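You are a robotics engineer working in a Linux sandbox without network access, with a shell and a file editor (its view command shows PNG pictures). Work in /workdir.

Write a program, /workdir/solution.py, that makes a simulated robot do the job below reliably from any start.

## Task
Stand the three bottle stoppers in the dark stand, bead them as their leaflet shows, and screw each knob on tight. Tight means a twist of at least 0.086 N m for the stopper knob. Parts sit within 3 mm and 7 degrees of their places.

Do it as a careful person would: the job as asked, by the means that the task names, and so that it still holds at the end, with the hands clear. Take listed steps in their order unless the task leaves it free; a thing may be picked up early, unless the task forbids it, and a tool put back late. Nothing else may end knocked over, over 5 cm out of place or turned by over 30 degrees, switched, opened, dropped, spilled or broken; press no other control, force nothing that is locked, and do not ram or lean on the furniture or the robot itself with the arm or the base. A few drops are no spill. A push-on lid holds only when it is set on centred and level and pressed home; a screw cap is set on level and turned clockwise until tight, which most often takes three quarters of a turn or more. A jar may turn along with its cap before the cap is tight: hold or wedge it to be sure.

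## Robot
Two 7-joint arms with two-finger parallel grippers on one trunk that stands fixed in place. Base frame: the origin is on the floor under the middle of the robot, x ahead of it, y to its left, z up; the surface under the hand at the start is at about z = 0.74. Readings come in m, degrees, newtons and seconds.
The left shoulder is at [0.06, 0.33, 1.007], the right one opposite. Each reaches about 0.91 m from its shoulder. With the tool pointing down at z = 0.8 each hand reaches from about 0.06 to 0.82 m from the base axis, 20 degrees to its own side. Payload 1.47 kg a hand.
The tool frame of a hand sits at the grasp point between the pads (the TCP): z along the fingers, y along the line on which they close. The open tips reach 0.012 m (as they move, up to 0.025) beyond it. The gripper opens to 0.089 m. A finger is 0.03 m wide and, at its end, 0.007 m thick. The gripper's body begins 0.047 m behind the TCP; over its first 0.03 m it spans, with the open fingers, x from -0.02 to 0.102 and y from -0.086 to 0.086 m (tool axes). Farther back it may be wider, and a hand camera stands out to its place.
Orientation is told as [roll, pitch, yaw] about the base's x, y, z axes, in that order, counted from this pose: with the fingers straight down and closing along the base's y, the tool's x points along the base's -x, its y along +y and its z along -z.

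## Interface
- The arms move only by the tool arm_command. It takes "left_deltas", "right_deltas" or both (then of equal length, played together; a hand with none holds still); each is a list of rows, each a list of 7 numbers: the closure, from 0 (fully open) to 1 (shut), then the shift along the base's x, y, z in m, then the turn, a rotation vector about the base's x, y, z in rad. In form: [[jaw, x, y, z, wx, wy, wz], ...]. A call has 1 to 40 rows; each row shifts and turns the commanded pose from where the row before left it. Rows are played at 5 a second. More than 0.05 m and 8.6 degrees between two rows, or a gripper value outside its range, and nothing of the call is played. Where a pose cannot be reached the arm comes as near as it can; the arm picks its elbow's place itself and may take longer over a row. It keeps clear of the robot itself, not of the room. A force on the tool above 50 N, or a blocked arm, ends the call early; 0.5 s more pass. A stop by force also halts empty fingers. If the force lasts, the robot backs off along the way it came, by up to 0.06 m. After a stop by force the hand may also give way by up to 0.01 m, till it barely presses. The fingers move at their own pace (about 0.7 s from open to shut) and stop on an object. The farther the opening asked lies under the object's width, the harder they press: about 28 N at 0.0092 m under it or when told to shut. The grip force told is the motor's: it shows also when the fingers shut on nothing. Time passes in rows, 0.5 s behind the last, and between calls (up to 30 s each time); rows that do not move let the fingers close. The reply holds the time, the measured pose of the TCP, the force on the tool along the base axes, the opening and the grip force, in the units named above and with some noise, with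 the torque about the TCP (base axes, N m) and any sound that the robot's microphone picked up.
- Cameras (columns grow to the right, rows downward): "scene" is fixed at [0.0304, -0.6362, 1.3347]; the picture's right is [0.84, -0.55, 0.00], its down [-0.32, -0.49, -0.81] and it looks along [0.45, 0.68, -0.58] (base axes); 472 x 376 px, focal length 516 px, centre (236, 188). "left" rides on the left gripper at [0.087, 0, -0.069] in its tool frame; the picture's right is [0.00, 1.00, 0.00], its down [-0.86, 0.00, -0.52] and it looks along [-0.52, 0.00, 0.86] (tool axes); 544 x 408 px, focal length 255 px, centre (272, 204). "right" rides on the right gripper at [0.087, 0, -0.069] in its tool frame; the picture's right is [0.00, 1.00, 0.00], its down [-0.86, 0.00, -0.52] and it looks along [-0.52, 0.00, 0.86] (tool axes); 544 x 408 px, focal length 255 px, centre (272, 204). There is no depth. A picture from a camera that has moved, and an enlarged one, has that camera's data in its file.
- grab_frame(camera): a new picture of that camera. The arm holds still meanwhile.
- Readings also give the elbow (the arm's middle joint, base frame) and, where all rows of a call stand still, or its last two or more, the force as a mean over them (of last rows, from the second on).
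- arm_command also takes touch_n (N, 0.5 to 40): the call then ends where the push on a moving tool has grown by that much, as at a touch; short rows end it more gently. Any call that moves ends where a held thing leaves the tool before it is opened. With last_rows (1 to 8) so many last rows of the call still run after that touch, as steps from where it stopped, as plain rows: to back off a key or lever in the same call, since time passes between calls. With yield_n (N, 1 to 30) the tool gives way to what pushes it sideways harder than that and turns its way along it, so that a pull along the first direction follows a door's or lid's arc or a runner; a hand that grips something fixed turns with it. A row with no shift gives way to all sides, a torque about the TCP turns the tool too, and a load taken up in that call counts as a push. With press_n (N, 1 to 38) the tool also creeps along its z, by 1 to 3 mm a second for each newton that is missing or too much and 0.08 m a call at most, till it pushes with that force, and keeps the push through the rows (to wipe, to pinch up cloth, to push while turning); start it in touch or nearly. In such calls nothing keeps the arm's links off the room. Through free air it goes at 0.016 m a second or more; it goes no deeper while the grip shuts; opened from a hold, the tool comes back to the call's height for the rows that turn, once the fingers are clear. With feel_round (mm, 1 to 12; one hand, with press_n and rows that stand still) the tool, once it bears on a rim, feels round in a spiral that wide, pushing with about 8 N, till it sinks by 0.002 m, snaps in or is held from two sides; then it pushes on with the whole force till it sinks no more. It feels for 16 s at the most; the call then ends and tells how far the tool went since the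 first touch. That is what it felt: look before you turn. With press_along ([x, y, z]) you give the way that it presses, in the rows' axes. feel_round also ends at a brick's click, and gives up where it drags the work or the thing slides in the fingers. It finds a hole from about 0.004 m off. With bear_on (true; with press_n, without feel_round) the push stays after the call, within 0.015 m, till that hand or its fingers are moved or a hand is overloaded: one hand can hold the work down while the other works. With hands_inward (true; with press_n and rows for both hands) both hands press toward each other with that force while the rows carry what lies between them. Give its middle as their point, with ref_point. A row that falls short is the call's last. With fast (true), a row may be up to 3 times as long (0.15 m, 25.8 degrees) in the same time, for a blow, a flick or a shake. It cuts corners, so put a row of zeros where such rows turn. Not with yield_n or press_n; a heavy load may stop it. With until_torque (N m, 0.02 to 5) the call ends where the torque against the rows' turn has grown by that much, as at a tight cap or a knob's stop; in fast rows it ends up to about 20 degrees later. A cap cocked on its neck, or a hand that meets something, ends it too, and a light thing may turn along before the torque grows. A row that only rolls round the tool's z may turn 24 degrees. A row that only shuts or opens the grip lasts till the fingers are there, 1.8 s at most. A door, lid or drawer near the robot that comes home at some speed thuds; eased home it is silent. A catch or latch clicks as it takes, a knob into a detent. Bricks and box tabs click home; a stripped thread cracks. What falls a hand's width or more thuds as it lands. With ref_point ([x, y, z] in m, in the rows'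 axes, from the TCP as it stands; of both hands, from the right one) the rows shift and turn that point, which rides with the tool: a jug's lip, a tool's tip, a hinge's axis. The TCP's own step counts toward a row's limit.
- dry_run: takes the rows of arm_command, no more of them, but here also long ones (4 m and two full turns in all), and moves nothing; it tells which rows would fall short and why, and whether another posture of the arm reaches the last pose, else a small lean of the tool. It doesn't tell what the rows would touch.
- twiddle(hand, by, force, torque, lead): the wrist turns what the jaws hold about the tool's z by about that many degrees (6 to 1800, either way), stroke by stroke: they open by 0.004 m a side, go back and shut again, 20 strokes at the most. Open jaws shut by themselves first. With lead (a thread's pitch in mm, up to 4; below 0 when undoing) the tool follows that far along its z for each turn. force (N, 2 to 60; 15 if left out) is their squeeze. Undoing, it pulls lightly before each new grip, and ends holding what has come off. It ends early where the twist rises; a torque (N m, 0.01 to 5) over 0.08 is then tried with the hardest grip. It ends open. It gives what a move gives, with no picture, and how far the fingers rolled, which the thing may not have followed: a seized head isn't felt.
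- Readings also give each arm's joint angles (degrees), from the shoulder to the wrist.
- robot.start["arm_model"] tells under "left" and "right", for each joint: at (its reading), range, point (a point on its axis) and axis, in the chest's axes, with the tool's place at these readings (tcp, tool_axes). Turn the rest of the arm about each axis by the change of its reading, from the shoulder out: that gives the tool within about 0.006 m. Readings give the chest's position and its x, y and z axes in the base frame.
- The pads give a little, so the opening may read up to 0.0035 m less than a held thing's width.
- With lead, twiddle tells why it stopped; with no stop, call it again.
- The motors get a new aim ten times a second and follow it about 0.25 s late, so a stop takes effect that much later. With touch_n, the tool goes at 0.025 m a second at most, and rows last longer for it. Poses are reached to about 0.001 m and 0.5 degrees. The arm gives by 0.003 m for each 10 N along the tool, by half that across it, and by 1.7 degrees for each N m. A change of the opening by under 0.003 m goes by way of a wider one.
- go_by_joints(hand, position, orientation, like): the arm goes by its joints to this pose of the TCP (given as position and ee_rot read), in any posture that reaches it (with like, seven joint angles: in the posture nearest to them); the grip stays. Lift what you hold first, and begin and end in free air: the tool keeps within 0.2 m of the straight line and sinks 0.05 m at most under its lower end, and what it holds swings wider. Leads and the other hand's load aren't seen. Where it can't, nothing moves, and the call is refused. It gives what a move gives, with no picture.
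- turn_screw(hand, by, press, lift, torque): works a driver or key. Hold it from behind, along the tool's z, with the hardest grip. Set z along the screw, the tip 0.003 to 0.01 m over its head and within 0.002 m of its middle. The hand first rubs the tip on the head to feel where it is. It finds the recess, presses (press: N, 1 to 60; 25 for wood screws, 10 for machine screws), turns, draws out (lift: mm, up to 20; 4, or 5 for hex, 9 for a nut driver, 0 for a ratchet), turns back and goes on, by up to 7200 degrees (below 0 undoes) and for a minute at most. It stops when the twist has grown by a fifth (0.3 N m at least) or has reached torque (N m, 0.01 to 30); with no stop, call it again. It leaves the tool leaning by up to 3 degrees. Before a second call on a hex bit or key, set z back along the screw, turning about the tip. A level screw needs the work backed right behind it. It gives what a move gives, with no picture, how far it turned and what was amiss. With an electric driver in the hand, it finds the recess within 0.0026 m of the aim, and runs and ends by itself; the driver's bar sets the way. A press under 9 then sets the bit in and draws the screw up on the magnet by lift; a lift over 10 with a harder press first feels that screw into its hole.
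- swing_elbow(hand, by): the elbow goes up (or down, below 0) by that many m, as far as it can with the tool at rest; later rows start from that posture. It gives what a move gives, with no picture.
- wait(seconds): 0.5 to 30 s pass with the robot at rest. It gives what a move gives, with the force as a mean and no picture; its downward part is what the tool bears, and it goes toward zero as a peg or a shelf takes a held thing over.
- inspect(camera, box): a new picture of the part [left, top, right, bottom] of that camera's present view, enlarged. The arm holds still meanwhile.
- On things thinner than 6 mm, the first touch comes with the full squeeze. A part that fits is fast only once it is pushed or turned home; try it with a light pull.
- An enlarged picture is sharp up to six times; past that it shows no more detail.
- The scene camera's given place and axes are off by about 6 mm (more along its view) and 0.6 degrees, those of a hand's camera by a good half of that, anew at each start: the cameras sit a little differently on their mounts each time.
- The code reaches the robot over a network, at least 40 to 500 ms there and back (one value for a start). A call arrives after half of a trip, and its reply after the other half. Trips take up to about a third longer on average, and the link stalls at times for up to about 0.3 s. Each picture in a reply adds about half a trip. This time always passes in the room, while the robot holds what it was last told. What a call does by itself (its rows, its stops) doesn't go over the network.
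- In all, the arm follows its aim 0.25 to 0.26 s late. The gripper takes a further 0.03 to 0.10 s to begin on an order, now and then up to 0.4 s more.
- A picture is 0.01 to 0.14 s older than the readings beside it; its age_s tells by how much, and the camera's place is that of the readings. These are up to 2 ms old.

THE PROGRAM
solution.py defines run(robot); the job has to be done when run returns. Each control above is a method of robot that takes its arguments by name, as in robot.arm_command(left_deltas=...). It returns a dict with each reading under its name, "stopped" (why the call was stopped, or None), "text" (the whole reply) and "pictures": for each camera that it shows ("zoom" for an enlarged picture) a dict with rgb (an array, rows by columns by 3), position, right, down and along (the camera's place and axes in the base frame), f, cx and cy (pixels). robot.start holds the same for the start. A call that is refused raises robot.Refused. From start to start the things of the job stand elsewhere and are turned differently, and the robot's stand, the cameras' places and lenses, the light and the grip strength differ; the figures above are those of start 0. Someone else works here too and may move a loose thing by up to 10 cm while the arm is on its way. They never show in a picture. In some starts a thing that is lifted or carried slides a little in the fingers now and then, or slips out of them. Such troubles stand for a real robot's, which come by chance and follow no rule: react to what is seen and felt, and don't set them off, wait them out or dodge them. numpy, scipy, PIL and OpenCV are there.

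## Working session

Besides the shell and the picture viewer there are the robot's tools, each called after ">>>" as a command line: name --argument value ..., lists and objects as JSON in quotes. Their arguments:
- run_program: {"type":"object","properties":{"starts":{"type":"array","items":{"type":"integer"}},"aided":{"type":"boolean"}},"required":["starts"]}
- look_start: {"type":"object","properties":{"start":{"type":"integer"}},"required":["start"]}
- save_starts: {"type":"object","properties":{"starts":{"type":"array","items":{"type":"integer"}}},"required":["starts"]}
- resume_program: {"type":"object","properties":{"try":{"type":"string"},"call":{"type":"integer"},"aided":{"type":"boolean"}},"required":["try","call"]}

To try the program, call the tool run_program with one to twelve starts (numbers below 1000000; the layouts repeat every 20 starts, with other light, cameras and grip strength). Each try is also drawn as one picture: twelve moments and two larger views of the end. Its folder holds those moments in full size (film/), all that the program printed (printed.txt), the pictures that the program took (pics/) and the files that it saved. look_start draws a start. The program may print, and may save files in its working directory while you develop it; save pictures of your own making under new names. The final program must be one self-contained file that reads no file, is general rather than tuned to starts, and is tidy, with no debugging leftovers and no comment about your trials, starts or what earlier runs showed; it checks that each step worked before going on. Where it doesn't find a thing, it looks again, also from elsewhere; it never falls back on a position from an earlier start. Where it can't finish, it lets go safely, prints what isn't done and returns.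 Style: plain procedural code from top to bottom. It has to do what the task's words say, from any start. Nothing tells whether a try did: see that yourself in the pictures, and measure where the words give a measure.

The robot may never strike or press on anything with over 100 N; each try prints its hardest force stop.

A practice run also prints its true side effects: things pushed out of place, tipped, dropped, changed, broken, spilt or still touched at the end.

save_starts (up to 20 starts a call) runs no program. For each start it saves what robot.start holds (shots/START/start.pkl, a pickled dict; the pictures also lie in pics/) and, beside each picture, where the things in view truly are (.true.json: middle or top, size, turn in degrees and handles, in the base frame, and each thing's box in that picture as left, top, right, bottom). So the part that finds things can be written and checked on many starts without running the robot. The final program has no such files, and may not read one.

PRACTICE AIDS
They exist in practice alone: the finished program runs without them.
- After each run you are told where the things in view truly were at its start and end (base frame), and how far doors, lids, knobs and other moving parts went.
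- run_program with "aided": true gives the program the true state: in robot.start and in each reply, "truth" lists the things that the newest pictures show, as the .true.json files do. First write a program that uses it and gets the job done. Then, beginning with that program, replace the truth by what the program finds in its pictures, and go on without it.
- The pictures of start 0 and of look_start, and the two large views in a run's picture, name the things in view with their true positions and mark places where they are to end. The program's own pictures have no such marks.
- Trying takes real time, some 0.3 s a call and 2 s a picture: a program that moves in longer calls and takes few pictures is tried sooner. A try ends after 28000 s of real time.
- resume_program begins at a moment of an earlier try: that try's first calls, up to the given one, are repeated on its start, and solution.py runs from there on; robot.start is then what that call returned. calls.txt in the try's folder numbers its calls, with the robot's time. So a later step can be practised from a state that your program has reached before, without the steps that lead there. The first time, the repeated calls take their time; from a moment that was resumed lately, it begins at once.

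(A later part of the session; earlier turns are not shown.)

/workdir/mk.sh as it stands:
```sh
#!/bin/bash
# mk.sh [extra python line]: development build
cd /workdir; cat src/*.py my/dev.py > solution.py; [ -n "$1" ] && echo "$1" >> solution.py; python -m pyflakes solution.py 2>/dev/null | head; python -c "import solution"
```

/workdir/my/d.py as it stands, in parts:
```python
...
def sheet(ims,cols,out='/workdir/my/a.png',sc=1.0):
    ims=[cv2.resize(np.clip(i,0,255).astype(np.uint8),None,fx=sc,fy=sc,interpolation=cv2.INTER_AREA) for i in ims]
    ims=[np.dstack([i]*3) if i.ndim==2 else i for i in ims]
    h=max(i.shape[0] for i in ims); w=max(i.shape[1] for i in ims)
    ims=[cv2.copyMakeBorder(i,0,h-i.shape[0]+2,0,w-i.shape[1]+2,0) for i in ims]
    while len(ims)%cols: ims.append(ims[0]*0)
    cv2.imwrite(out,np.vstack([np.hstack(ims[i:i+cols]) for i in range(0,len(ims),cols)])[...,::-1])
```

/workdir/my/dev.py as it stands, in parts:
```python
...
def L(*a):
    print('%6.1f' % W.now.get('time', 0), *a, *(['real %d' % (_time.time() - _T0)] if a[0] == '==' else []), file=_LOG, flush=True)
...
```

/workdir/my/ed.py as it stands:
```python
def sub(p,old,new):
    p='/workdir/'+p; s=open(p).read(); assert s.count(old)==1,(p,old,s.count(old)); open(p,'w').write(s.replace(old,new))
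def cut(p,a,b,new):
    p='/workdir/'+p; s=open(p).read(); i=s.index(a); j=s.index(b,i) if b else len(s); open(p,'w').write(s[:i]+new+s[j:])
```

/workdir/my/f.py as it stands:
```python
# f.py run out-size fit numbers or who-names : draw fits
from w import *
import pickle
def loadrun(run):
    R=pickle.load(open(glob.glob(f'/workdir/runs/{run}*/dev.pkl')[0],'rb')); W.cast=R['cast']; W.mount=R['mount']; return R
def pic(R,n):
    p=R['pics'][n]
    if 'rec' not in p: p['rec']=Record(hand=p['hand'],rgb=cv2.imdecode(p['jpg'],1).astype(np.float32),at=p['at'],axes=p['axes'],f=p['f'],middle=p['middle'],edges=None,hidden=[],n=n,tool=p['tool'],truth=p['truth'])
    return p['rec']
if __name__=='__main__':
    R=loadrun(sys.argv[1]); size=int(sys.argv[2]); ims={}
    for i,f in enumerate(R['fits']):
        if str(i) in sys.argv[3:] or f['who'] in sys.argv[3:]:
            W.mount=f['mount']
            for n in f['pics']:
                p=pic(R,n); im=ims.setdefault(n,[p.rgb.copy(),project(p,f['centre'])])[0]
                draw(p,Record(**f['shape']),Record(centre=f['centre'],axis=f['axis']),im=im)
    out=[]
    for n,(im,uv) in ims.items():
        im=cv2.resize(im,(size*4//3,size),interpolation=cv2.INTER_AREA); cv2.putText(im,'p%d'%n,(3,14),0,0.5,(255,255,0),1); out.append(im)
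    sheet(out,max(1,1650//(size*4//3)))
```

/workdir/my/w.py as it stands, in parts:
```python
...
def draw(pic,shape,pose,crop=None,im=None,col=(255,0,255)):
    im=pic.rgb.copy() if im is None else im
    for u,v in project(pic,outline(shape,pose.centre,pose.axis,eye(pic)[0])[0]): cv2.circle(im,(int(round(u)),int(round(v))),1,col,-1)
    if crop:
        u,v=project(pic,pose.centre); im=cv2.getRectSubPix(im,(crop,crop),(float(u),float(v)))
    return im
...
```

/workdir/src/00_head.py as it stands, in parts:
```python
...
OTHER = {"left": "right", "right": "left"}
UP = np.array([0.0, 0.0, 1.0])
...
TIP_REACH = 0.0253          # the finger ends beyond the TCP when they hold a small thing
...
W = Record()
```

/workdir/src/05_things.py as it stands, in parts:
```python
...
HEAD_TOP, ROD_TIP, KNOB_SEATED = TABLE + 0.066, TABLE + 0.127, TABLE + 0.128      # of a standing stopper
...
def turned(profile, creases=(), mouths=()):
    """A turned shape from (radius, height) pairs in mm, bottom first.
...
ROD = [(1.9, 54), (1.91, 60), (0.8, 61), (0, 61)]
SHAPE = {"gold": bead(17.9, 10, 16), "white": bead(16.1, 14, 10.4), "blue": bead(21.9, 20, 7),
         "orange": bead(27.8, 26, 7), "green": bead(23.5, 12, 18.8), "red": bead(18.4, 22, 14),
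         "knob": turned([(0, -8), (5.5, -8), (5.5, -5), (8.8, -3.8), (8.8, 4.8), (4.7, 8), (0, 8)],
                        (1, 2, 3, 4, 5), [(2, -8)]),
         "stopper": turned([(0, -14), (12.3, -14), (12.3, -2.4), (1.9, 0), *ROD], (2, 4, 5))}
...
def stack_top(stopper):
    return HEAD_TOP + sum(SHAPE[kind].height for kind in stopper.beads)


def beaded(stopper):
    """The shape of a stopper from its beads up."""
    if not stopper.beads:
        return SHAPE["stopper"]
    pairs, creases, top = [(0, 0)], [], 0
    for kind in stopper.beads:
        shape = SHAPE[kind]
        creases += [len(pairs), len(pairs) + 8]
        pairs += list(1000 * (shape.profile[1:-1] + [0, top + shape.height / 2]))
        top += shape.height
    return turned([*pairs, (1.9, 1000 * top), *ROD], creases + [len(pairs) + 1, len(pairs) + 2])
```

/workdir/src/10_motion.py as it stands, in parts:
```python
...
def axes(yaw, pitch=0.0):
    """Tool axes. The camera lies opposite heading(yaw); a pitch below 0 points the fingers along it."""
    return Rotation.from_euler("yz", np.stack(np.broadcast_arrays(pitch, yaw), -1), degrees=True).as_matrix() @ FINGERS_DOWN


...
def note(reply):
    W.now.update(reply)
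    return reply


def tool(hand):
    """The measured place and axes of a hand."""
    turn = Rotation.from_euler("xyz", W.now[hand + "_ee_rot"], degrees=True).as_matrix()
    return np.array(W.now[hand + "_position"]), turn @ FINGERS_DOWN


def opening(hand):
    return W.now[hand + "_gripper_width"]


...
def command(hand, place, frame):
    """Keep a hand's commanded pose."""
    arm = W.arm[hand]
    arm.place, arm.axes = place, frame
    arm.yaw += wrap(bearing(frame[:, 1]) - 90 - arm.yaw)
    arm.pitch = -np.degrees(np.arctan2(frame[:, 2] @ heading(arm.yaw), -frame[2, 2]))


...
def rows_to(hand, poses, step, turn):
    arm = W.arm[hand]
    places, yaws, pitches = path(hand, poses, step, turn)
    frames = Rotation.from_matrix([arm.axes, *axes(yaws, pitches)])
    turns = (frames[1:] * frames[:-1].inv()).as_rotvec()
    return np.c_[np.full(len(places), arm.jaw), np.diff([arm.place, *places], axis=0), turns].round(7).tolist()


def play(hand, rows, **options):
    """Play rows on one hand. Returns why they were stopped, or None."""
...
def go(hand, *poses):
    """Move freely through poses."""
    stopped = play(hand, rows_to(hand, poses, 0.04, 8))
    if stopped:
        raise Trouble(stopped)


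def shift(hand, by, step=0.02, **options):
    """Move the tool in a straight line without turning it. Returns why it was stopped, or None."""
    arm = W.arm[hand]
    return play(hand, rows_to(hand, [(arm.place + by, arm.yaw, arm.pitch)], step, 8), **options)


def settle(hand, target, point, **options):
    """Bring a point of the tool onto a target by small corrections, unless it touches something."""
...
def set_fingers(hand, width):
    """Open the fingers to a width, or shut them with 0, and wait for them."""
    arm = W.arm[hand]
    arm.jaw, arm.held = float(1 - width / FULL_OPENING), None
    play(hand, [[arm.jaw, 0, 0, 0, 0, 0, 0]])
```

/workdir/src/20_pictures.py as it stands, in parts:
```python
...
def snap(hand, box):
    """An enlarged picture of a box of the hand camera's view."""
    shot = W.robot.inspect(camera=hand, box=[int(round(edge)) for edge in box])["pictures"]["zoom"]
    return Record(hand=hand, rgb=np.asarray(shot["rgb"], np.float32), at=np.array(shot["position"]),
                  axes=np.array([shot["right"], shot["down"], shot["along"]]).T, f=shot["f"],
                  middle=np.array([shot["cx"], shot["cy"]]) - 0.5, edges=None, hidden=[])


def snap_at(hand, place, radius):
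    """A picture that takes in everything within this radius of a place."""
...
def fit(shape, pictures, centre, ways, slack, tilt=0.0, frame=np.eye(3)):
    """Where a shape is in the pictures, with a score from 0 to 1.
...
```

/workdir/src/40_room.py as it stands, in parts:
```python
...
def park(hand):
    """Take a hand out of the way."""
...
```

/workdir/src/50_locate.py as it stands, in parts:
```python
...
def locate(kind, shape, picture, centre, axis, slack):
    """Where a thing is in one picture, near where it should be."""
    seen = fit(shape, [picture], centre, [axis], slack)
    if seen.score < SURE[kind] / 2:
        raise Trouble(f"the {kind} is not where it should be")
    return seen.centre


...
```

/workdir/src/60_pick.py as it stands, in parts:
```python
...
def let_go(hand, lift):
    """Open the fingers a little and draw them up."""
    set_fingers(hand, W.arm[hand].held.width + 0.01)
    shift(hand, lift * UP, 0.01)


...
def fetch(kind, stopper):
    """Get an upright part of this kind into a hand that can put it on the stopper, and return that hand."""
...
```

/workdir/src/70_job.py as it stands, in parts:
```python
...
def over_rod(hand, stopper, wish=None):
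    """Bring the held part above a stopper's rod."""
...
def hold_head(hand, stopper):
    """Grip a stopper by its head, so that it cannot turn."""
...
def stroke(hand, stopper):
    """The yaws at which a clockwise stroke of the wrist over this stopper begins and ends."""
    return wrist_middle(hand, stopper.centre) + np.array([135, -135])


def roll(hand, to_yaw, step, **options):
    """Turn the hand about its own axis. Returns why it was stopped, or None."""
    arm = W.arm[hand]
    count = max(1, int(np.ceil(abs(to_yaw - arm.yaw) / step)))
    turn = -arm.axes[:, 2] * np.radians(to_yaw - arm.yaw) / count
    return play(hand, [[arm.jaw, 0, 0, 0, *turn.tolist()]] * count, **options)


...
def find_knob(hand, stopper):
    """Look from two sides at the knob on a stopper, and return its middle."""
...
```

View /workdir/my/a.png

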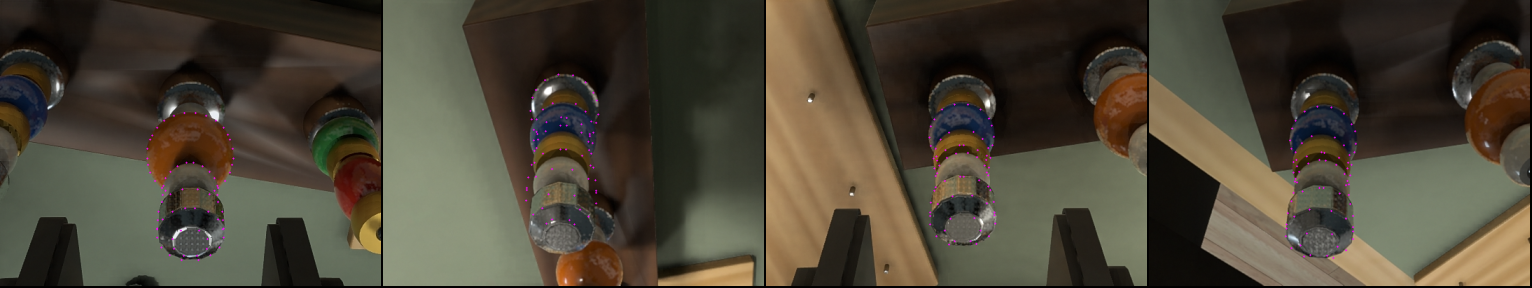

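```bash
cd /workdir/my && python - <<'E'
from ed import *
cut('src/05_things.py','def beaded',None,'''def upper_end(stopper):
    """The shape of a stopper from its uppermost bead up."""
    if not stopper.beads:
        return SHAPE["stopper"]
    top, below = (stack_top(stopper) - HEAD_TOP) * 1000, SHAPE[stopper.beads[-1]]
    side = 1000 * (below.profile[:-1] - [0, below.height / 2]) + [0, top]
    if stopper.capped:
        return turned([*side, *(1000 * SHAPE["knob"].profile[1:] + [0, top + 8.5])], (9, 11, 12, 13, 14))
    return turned([*side, (1.9, top), *ROD], (9, 11, 12))
''')
import os; os.system("cd /workdir; sed -i 's/beaded(/upper_end(/' src/*.py")
E
cat > x1.py <<'E'

def tq(hand): return W.now[hand + '_wrist_torque'][2]
def yaws(hand):
    snap(hand, [200, 150, 340, 255]); t = W.robot.last['truth']
    return [x['yaw'] for x in t if ('knob' in x['name'] or 'bottle' in x['name']) and np.hypot(*(np.array(x['centre']) - W.stoppers[1].centre)[:2]) < 0.015], [np.r_[np.array(x['centre'][:2]) * 1000, x['yaw']] for x in t if 'stand' in x['name']]
def experiment(stopper):
    hand = fetch('knob', stopper); park(hand); hold_head(OTHER[hand], stopper); L('held', opening(OTHER[hand]), W.now[OTHER[hand] + '_gripper_force'])
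    arm, held = W.arm[hand], W.arm[hand].held
    first, last = stroke(hand, stopper)
    over_rod(hand, stopper, first)
    picture = snap_at(hand, stopper.centre * [1, 1, 0] + (ROD_TIP - 0.012) * UP, 0.038)
    stopper.centre = locate("stopper", upper_end(stopper), picture, stopper.centre, UP, [0.008, 0.008, 0])
    mouth = held.centre - 0.008 * held.axis
    for off in ((2.5, 0), (-1.5, -2), (0, 0)):
        settle(hand, stopper.centre * [1, 1, 0] + (ROD_TIP + 0.005) * UP + np.r_[off, 0] / 1000, mouth)
        shift(hand, -0.012 * UP, 0.001, touch_n=2); p0 = tool(hand)[0]
        r = note(W.robot.arm_command(**{hand + '_deltas': [[1, 0, 0, 0, 0, 0, 0]] * 3}, press_n=6, feel_round=4))
        command(hand, *tool(hand)); L('feel', off, (tool(hand)[0] - p0) * 1000, tool(hand)[0] * 1000, W.now[hand + '_force'], r['stopped'], r['text'][:330].replace('\n', ' / '))
        if off != (0, 0): shift(hand, 0.012 * UP, 0.004)
    middle = arm.place + arm.axes @ held.centre
    poses = [(middle - axes(yaw) @ held.centre, yaw, 0) for yaw in np.linspace(arm.yaw, last, 36)[1:]]
    play(hand, rows_to(hand, poses, 0.04, 8.4)[::2], until_torque=0.1)
    L('caught', shift(hand, 0.004 * UP, 0.0007, touch_n=3))
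    stopper.capped = True; let_go(hand, 0.03)
    width = 0.0176
    place = find_knob(hand, stopper) * [1, 1, 0] + (KNOB_SEATED - 0.0045 + TIP_REACH) * UP
    go(hand, (place + 0.03 * UP, first, 0)); shift(hand, -0.028 * UP, 0.005, touch_n=4)
    for _ in range(10):
        roll(hand, first, 23); settle(hand, place, np.zeros(3)); set_fingers(hand, 0); t0 = tq(hand)
        stopped = roll(hand, last, 23, until_torque=0.06); L('stroke', t0, tq(hand), opening(hand), 'real %d' % (_time.time() - _T0))
        set_fingers(hand, width + 0.009)
        if stopped: break
    for steps in (36, 16):
        roll(hand, first, 23); go(hand, (arm.place, arm.yaw, 0)); settle(hand, place, np.zeros(3))
        L('free', [note(W.robot.wait(seconds=1))[hand + '_wrist_torque'][2] for _ in range(4)], yaws(hand))
        set_fingers(hand, 0); L('shut', tq(hand), opening(hand), W.now[hand + '_gripper_force'], yaws(hand))
        for k in range(steps // 4):
            o = []
            for _ in range(4):
                roll(hand, arm.yaw - 3, 3); o.append('%.2f/%.2f/%.1f' % (tq(hand), tq(OTHER[hand]), 1000 * opening(hand)))
            L('turn', 12 * k + 12, *o, opening(OTHER[hand]), *yaws(hand))
        L('wait', note(W.robot.wait(seconds=2))[hand + '_wrist_torque'][2])
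        set_fingers(hand, width + 0.009)
    shift(hand, 0.03 * UP, 0.01); find_knob(hand, stopper)
_att = attempt
def attempt(name, step, *a):
    if a and a[0].number != 1: return True
    if step is screw_knob: L('==', name); experiment(*a); raise KeyboardInterrupt
    return _att(name, step, *a)
E
cd ..; ./mk.sh "$(cat my/x1.py)"
```

```text
(no output)
```

>>> run_program --starts '[140]' --aided true

```text
start 140: the program ran to its end; ended at 732 s after 455 calls; force stops 0; side effects: stopper stand is still touched; stopper is still touched; picture: runs/023_start140/film.png
truly, at the start (base frame, m): dark stopper stand middle [0.391, -0.024, 0.766], turned -98.0 degrees; bottle stopper middle [0.486, 0.039, 0.807], turned -94.0 degrees; gold disc bead middle [0.302, 0.132, 0.745], turned -10.0 degrees; blue ball bead middle [0.333, -0.27, 0.75], turned 160.0 degrees; gold disc bead middle [0.427, 0.276, 0.754], turned 28.0 degrees; white ball bead middle [0.442, -0.264, 0.747], turned -90.0 degrees; bottle stopper middle [0.482, -0.013, 0.807], turned -94.0 degrees; white ball bead middle [0.312, -0.085, 0.747], turned 117.0 degrees; orange ball bead middle [0.552, -0.178, 0.753], turned 108.0 degrees; white ball bead middle [0.26, 0.085, 0.747], turned 79.0 degrees; bottle stopper middle [0.479, -0.065, 0.807], turned -94.0 degrees; green ring bead middle [0.297, -0.006, 0.746], turned -90.0 degrees; gold disc bead middle [0.3, 0.2, 0.745], turned -123.0 degrees; red barrel bead middle [0.422, -0.192, 0.76], turned 138.0 degrees; gold disc bead middle [0.24, 0.04, 0.745], turned 37.0 degrees; stopper knob middle [0.573, -0.064, 0.748], turned 5.0 degrees
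truly, at the end (base frame, m): dark stopper stand middle [0.386, -0.025, 0.766], turned -98.0 degrees; bottle stopper middle [0.486, 0.039, 0.807], turned -94.0 degrees; gold disc bead middle [0.302, 0.132, 0.745], turned -10.0 degrees; gold disc bead middle [0.427, 0.276, 0.754], turned 28.0 degrees; white ball bead middle [0.509, -0.289, 0.747], turned -91.0 degrees; bottle stopper middle [0.386, -0.024, 0.807], turned -101.0 degrees; white ball bead middle [0.386, -0.024, 0.853], turned 117.0 degrees; orange ball bead middle [0.386, -0.024, 0.833], turned 106.0 degrees; white ball bead middle [0.386, -0.025, 0.813], turned -107.0 degrees; bottle stopper middle [0.478, -0.065, 0.807], turned -94.0 degrees; green ring bead middle [0.297, -0.006, 0.746], turned -90.0 degrees; gold disc bead middle [0.3, 0.2, 0.745], turned -123.0 degrees; gold disc bead middle [0.24, 0.04, 0.745], turned 37.0 degrees; stopper knob middle [0.385, -0.024, 0.868], turned -149.0 degrees; stopper knob middle [0.237, -0.017, 0.748], turned 79.0 degrees; stopper knob middle [0.224, -0.124, 0.748], turned 47.0 degrees
white bead on stopper 2: the white is not where it should be
time 731.5 calls 455 real 1598 MB 389
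```

```bash
cd /workdir; grep "==" runs/023_start140/log.txt | cut -c1-80;  sed -n '/== knob/,$p' runs/023_start140/log.txt | cut -c1-470 | grep -v rest_pose
```

```text
   6.7 == finding the things MB 96 real 6
  96.7 == standing stopper 2 MB 367 real 145
 152.0 == white bead on stopper 2 MB 367 real 208
 274.1 == orange bead on stopper 2 MB 389 real 386
 328.0 == white bead on stopper 2 MB 389 real 459
 377.1 == knob on stopper 2 real 529
 377.1 == knob on stopper 2 real 529
 396.0   at fetch right [573. -64. 798.] yaw -239 pitch 0 cost 9.7 off [ 1.8  1.1 -0.5] J [ 15  34  14 101 -11  47  94]
 396.9   fit#65 grip knob p48 0.37 moved [-0. -0.  0.] lean 0 err [-0.2  0.3  0. ]
 421.1   fit#66 find_stopper rod p49 0.28 moved [0.5 1.5 0. ] lean 0 err [-0.3  1.3  0. ]
 426.3   at hold_head left [390.  31. 839.] yaw 270 pitch -60 cost 3.9 off [-0.8 -0.9  0.8] J [  6   8  16 146  94  52  31]
 440.3   stop hold_head {'touch_n': 1.5} row 11 (left hand): z 0.8170 F [-0.6, -0.4, -0.3]
 441.6 held 0.0243 27.8
 447.9   at over_rod right [390. -23. 911.] yaw 0 pitch 0 cost 0.2 off [-2.5 -0.3  1.1] J [  42    0    1  127    0   53 -137]
 447.9   fit#67 experiment rod p50 0.43 moved [-0.7 -1.4  0. ] lean 0 err [-0.  -0.1  0. ]
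 454.6   stop experiment {'touch_n': 2} row 8 (right hand): z 0.8929 F [0.0, 0.2, 0.0]
 470.3 feel (2.5, 0) [ 7.4 -0.7 -8.7] [399.6 -24.4 884.2] [0.4, 0.9, 0.2] stopped in row 3 (right hand): it sank and bears again, or is held from two sides; the commanded pose is now the measured one time: 470.3 / left_position: [0.3882, -0.0043, 0.8175] / left_ee_rot: [0.0, -60.3, -89.9] / left_force: [-0.9, 0.3, 0.2] / left_mean force: [-0.34, 0.65, 0.46] / left_wrist_torque: [0.01, -0.01, -0.03] / left_gripper_width: 0.0243 / left_gripper_force: 27.4 / left_joint
 478.4   stop experiment {'touch_n': 2} row 8 (right hand): z 0.8935 F [0.3, -0.6, -0.1]
 495.6 feel (-1.5, -2) [ 1.2  5.4 -6. ] [388.1 -20.9 887.5] [-0.1, -4.6, 6.3] None time: 495.6 / left_position: [0.3881, -0.0035, 0.8176] / left_ee_rot: [-0.5, -60.4, -89.5] / left_force: [-2.1, 1.4, 1.9] / left_mean force: [0.09, 0.02, 0.99] / left_wrist_torque: [-0.1, 0.11, -0.02] / left_gripper_width: 0.0243 / left_gripper_force: 28.3 / left_joint angles: [9.5, 14.4, 18.3, 142.1, 100.6, 48.2, 26.7] / left_elbow: [0.1782, 0.2
 504.3   stop experiment {'touch_n': 2} row 10 (right hand) z 0.8905 F [0.5, -0.5, 0.4]
 521.5 feel (0, 0) [-6.6  1.4 -5.3] [382.6 -23.1 885.2] [4.6, -3.1, 5.0] None time: 521.5 / left_position: [0.3867, -0.0045, 0.8176] / left_ee_rot: [0.5, -60.4, -90.5] / left_force: [-3.4, 0.4, 2.4] / left_mean force: [-0.6, 0.01, 0.31] / left_wrist_torque: [-0.07, -0.19, -0.06] / left_gripper_width: 0.0249 / left_gripper_force: 27.5 / left_joint angles: [9.6, 14.3, 18.4, 142.3, 101.0, 48.1, 26.0] / left_elbow: [0.1769, 0.
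 531.2   stop experiment {'touch_n': 3} row 4 (right hand): z 0.8833 F [2.3, 2.4, -0.6]
 531.2 caught stopped in row 4 (right hand): the force on the tool changed by as much as was asked; the commanded pose now lies on the row's line, as far along as the tool got
 543.9   fit#68 find_knob knob p52 0.14 moved [-4.7  2.  -4.3] lean 0 err [ 2.3 -0.1 -6.3]
 556.9 stroke 0.01 0.02 0.0176 real 1079
 569.9 stroke 0.01 0.0 0.0173 real 1121
 582.4 stroke 0.0 0.02 0.0177 real 1159
 591.7 stroke 0.01 0.01 0.0175 real 1192
 604.6 stroke 0.01 0.0 0.0176 real 1235
 617.1 stroke 0.03 0.05 0.0177 real 1278
 627.7   stop experiment {'until_torque': 0.06} row 12 (right hand) z 0.8883 F [0.2, 0.1, -0.4] T -0.06 0.03 open 0.0175 0.0245
 627.7 stroke 0.02 -0.06 0.0175 real 1315
 643.7 free [0.0, 0.01, -0.05, -0.04] ([-100.0, -96.0], [array([387., -25., -98.])])
 645.0 shut 0.01 0.0179 27.9 ([-100.0, -96.0], [array([387., -25., -98.])])
 648.8 turn 12 0.05/-0.05/17.9 0.02/-0.05/17.9 0.03/-0.06/17.9 0.07/-0.07/17.9 0.0245 [-100.0, -108.0] [array([387., -25., -98.])]
 652.5 turn 24 0.07/-0.07/17.9 0.06/-0.10/17.9 0.08/-0.09/17.9 0.11/-0.08/17.9 0.0245 [-100.0, -119.0] [array([387., -25., -98.])]
 656.9 turn 36 0.06/-0.08/17.9 0.07/-0.07/17.9 0.13/-0.07/17.9 0.10/-0.12/17.9 0.0245 [-101.0, -128.0] [array([387., -25., -98.])]
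 660.6 turn 48 0.08/-0.10/17.9 0.07/-0.08/17.9 0.05/-0.09/17.5 -0.03/0.00/17.5 0.0245 [-101.0, -128.0] [array([387., -25., -98.])]
 664.3 turn 60 0.05/-0.04/17.5 0.03/-0.06/17.5 0.05/-0.08/17.4 0.09/-0.12/17.4 0.0245 [-101.0, -130.0] [array([387., -25., -98.])]
 668.0 turn 72 0.17/-0.17/17.4 0.14/-0.12/17.4 0.12/-0.13/17.4 0.15/-0.16/17.4 0.0245 [-101.0, -139.0] [array([387., -25., -98.])]
 671.7 turn 84 0.18/-0.16/17.4 0.19/-0.16/17.4 0.15/-0.19/17.4 0.11/-0.16/17.4 0.0245 [-101.0, -143.0] [array([387., -25., -98.])]
 676.2 turn 96 0.12/-0.17/17.4 0.03/-0.12/18.0 0.10/-0.17/18.0 0.09/-0.15/18.0 0.0245 [-101.0, -145.0] [array([386., -25., -98.])]
 679.9 turn 108 0.11/-0.13/18.0 0.07/-0.12/18.0 0.12/-0.11/18.0 0.05/-0.12/18.0 0.0245 [-101.0, -145.0] [array([386., -25., -98.])]
 682.8 wait 0.04
 697.4 free [0.05, -0.03, -0.02, 0.0] ([-101.0, -145.0], [array([386., -25., -98.])])
 698.7 shut 0.01 0.018 27.4 ([-101.0, -145.0], [array([386., -25., -98.])])
 702.7 turn 12 0.12/-0.14/18.0 0.12/-0.15/18.0 0.11/-0.11/18.0 0.07/-0.10/18.0 0.0245 [-101.0, -146.0] [array([386., -25., -98.])]
 707.2 turn 24 0.07/-0.01/18.0 0.09/-0.02/17.7 0.05/-0.08/17.7 0.03/-0.06/17.7 0.0245 [-101.0, -147.0] [array([386., -25., -98.])]
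 711.0 turn 36 0.05/-0.08/17.7 0.00/0.00/17.7 0.05/-0.03/17.7 0.14/-0.15/17.7 0.0245 [-101.0, -147.0] [array([386., -25., -98.])]
 714.6 turn 48 0.16/-0.19/17.0 0.21/-0.21/17.0 0.20/-0.17/17.5 0.17/-0.14/17.5 0.0245 [-102.0, -149.0] [array([386., -25., -98.])]
 717.5 wait 0.08
 731.5   fit#69 find_knob knob p71 0.49 moved [-4.5  0.6 -1.5] lean 0 err [-0.5  0.5  0.5]
```

```bash
cd /workdir/my && cat > t2.py <<'E'
from f import *
ims=[]
for run in ('022_start120','022_start128','022_start137','022_start123'):
    R=loadrun(run); prev=-9
    for i,f in enumerate(R['fits']):
        if f['who']=='refit_held' and f['name']=='knob':
            W.mount=f['mount']; p=pic(R,f['pics'][0]); fr=f['frame']
            if i!=prev+2: c0=(f['centre0']-p.tool[0])@p.tool[1]; a0=f['axis0']@p.tool[1]
            prev=i; c=p.tool[0]+p.tool[1]@c0; a=p.tool[1]@a0
            A=fit(SHAPE['knob'],[p],c,[a],[0.0005,0.001,0.005],[0,2,0],fr); B=fit(SHAPE['knob'],[p],c,[a],[0.002,0.002,0],0,fr)
            print(run,i,'slide %.2f'%A.score,(A.centre-c)@fr*1000,'fixed %.2f'%B.score,(B.centre-c)@fr*1000,'c0',c0*1000)
            ims.append(draw(p,SHAPE['knob'],B,crop=200,im=draw(p,SHAPE['knob'],A,col=(0,255,0))))
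sheet(ims,5,sc=1.5)
E
python t2.py
```

```text
022_start120 122 slide 0.29 [ 0.55  0.67 -0.82] fixed 0.30 [-0.39  0.59  0.  ] c0 [ 0.67  0.   18.5 ]
022_start120 124 slide 0.29 [-0.72  0.8   0.28] fixed 0.29 [-0.49  0.8   0.  ] c0 [ 0.67  0.   18.5 ]
022_start120 126 slide 0.28 [ 0.28  0.63 -0.72] fixed 0.29 [-0.4   0.56  0.  ] c0 [ 0.67  0.   18.5 ]
022_start120 136 slide 0.32 [-0.43  0.46 -0.53] fixed 0.33 [-0.93  0.47  0.  ] c0 [-0.04 -0.   18.2 ]
022_start128 165 slide 0.31 [ 0.68 -0.5   2.7 ] fixed 0.30 [ 2.7  -0.68  0.  ] c0 [ 0.05  0.   18.1 ]
022_start128 173 slide 0.34 [0.73 0.27 0.22] fixed 0.34 [0.82 0.26 0.  ] c0 [-0.1  0.  18.6]
022_start137 131 slide 0.14 [-0.78 -1.24  0.03] fixed 0.14 [-0.9 -1.1  0. ] c0 [ 0.16  0.   17.7 ]
022_start137 133 slide 0.22 [-1.92 -0.81  0.95] fixed 0.18 [-1.11 -0.97  0.  ] c0 [ 0.16  0.   17.7 ]
022_start123 148 slide 0.24 [-0.65  0.03  1.22] fixed 0.23 [ 0.05 -0.26  0.  ] c0 [-0.12 -0.   18.1 ]
```

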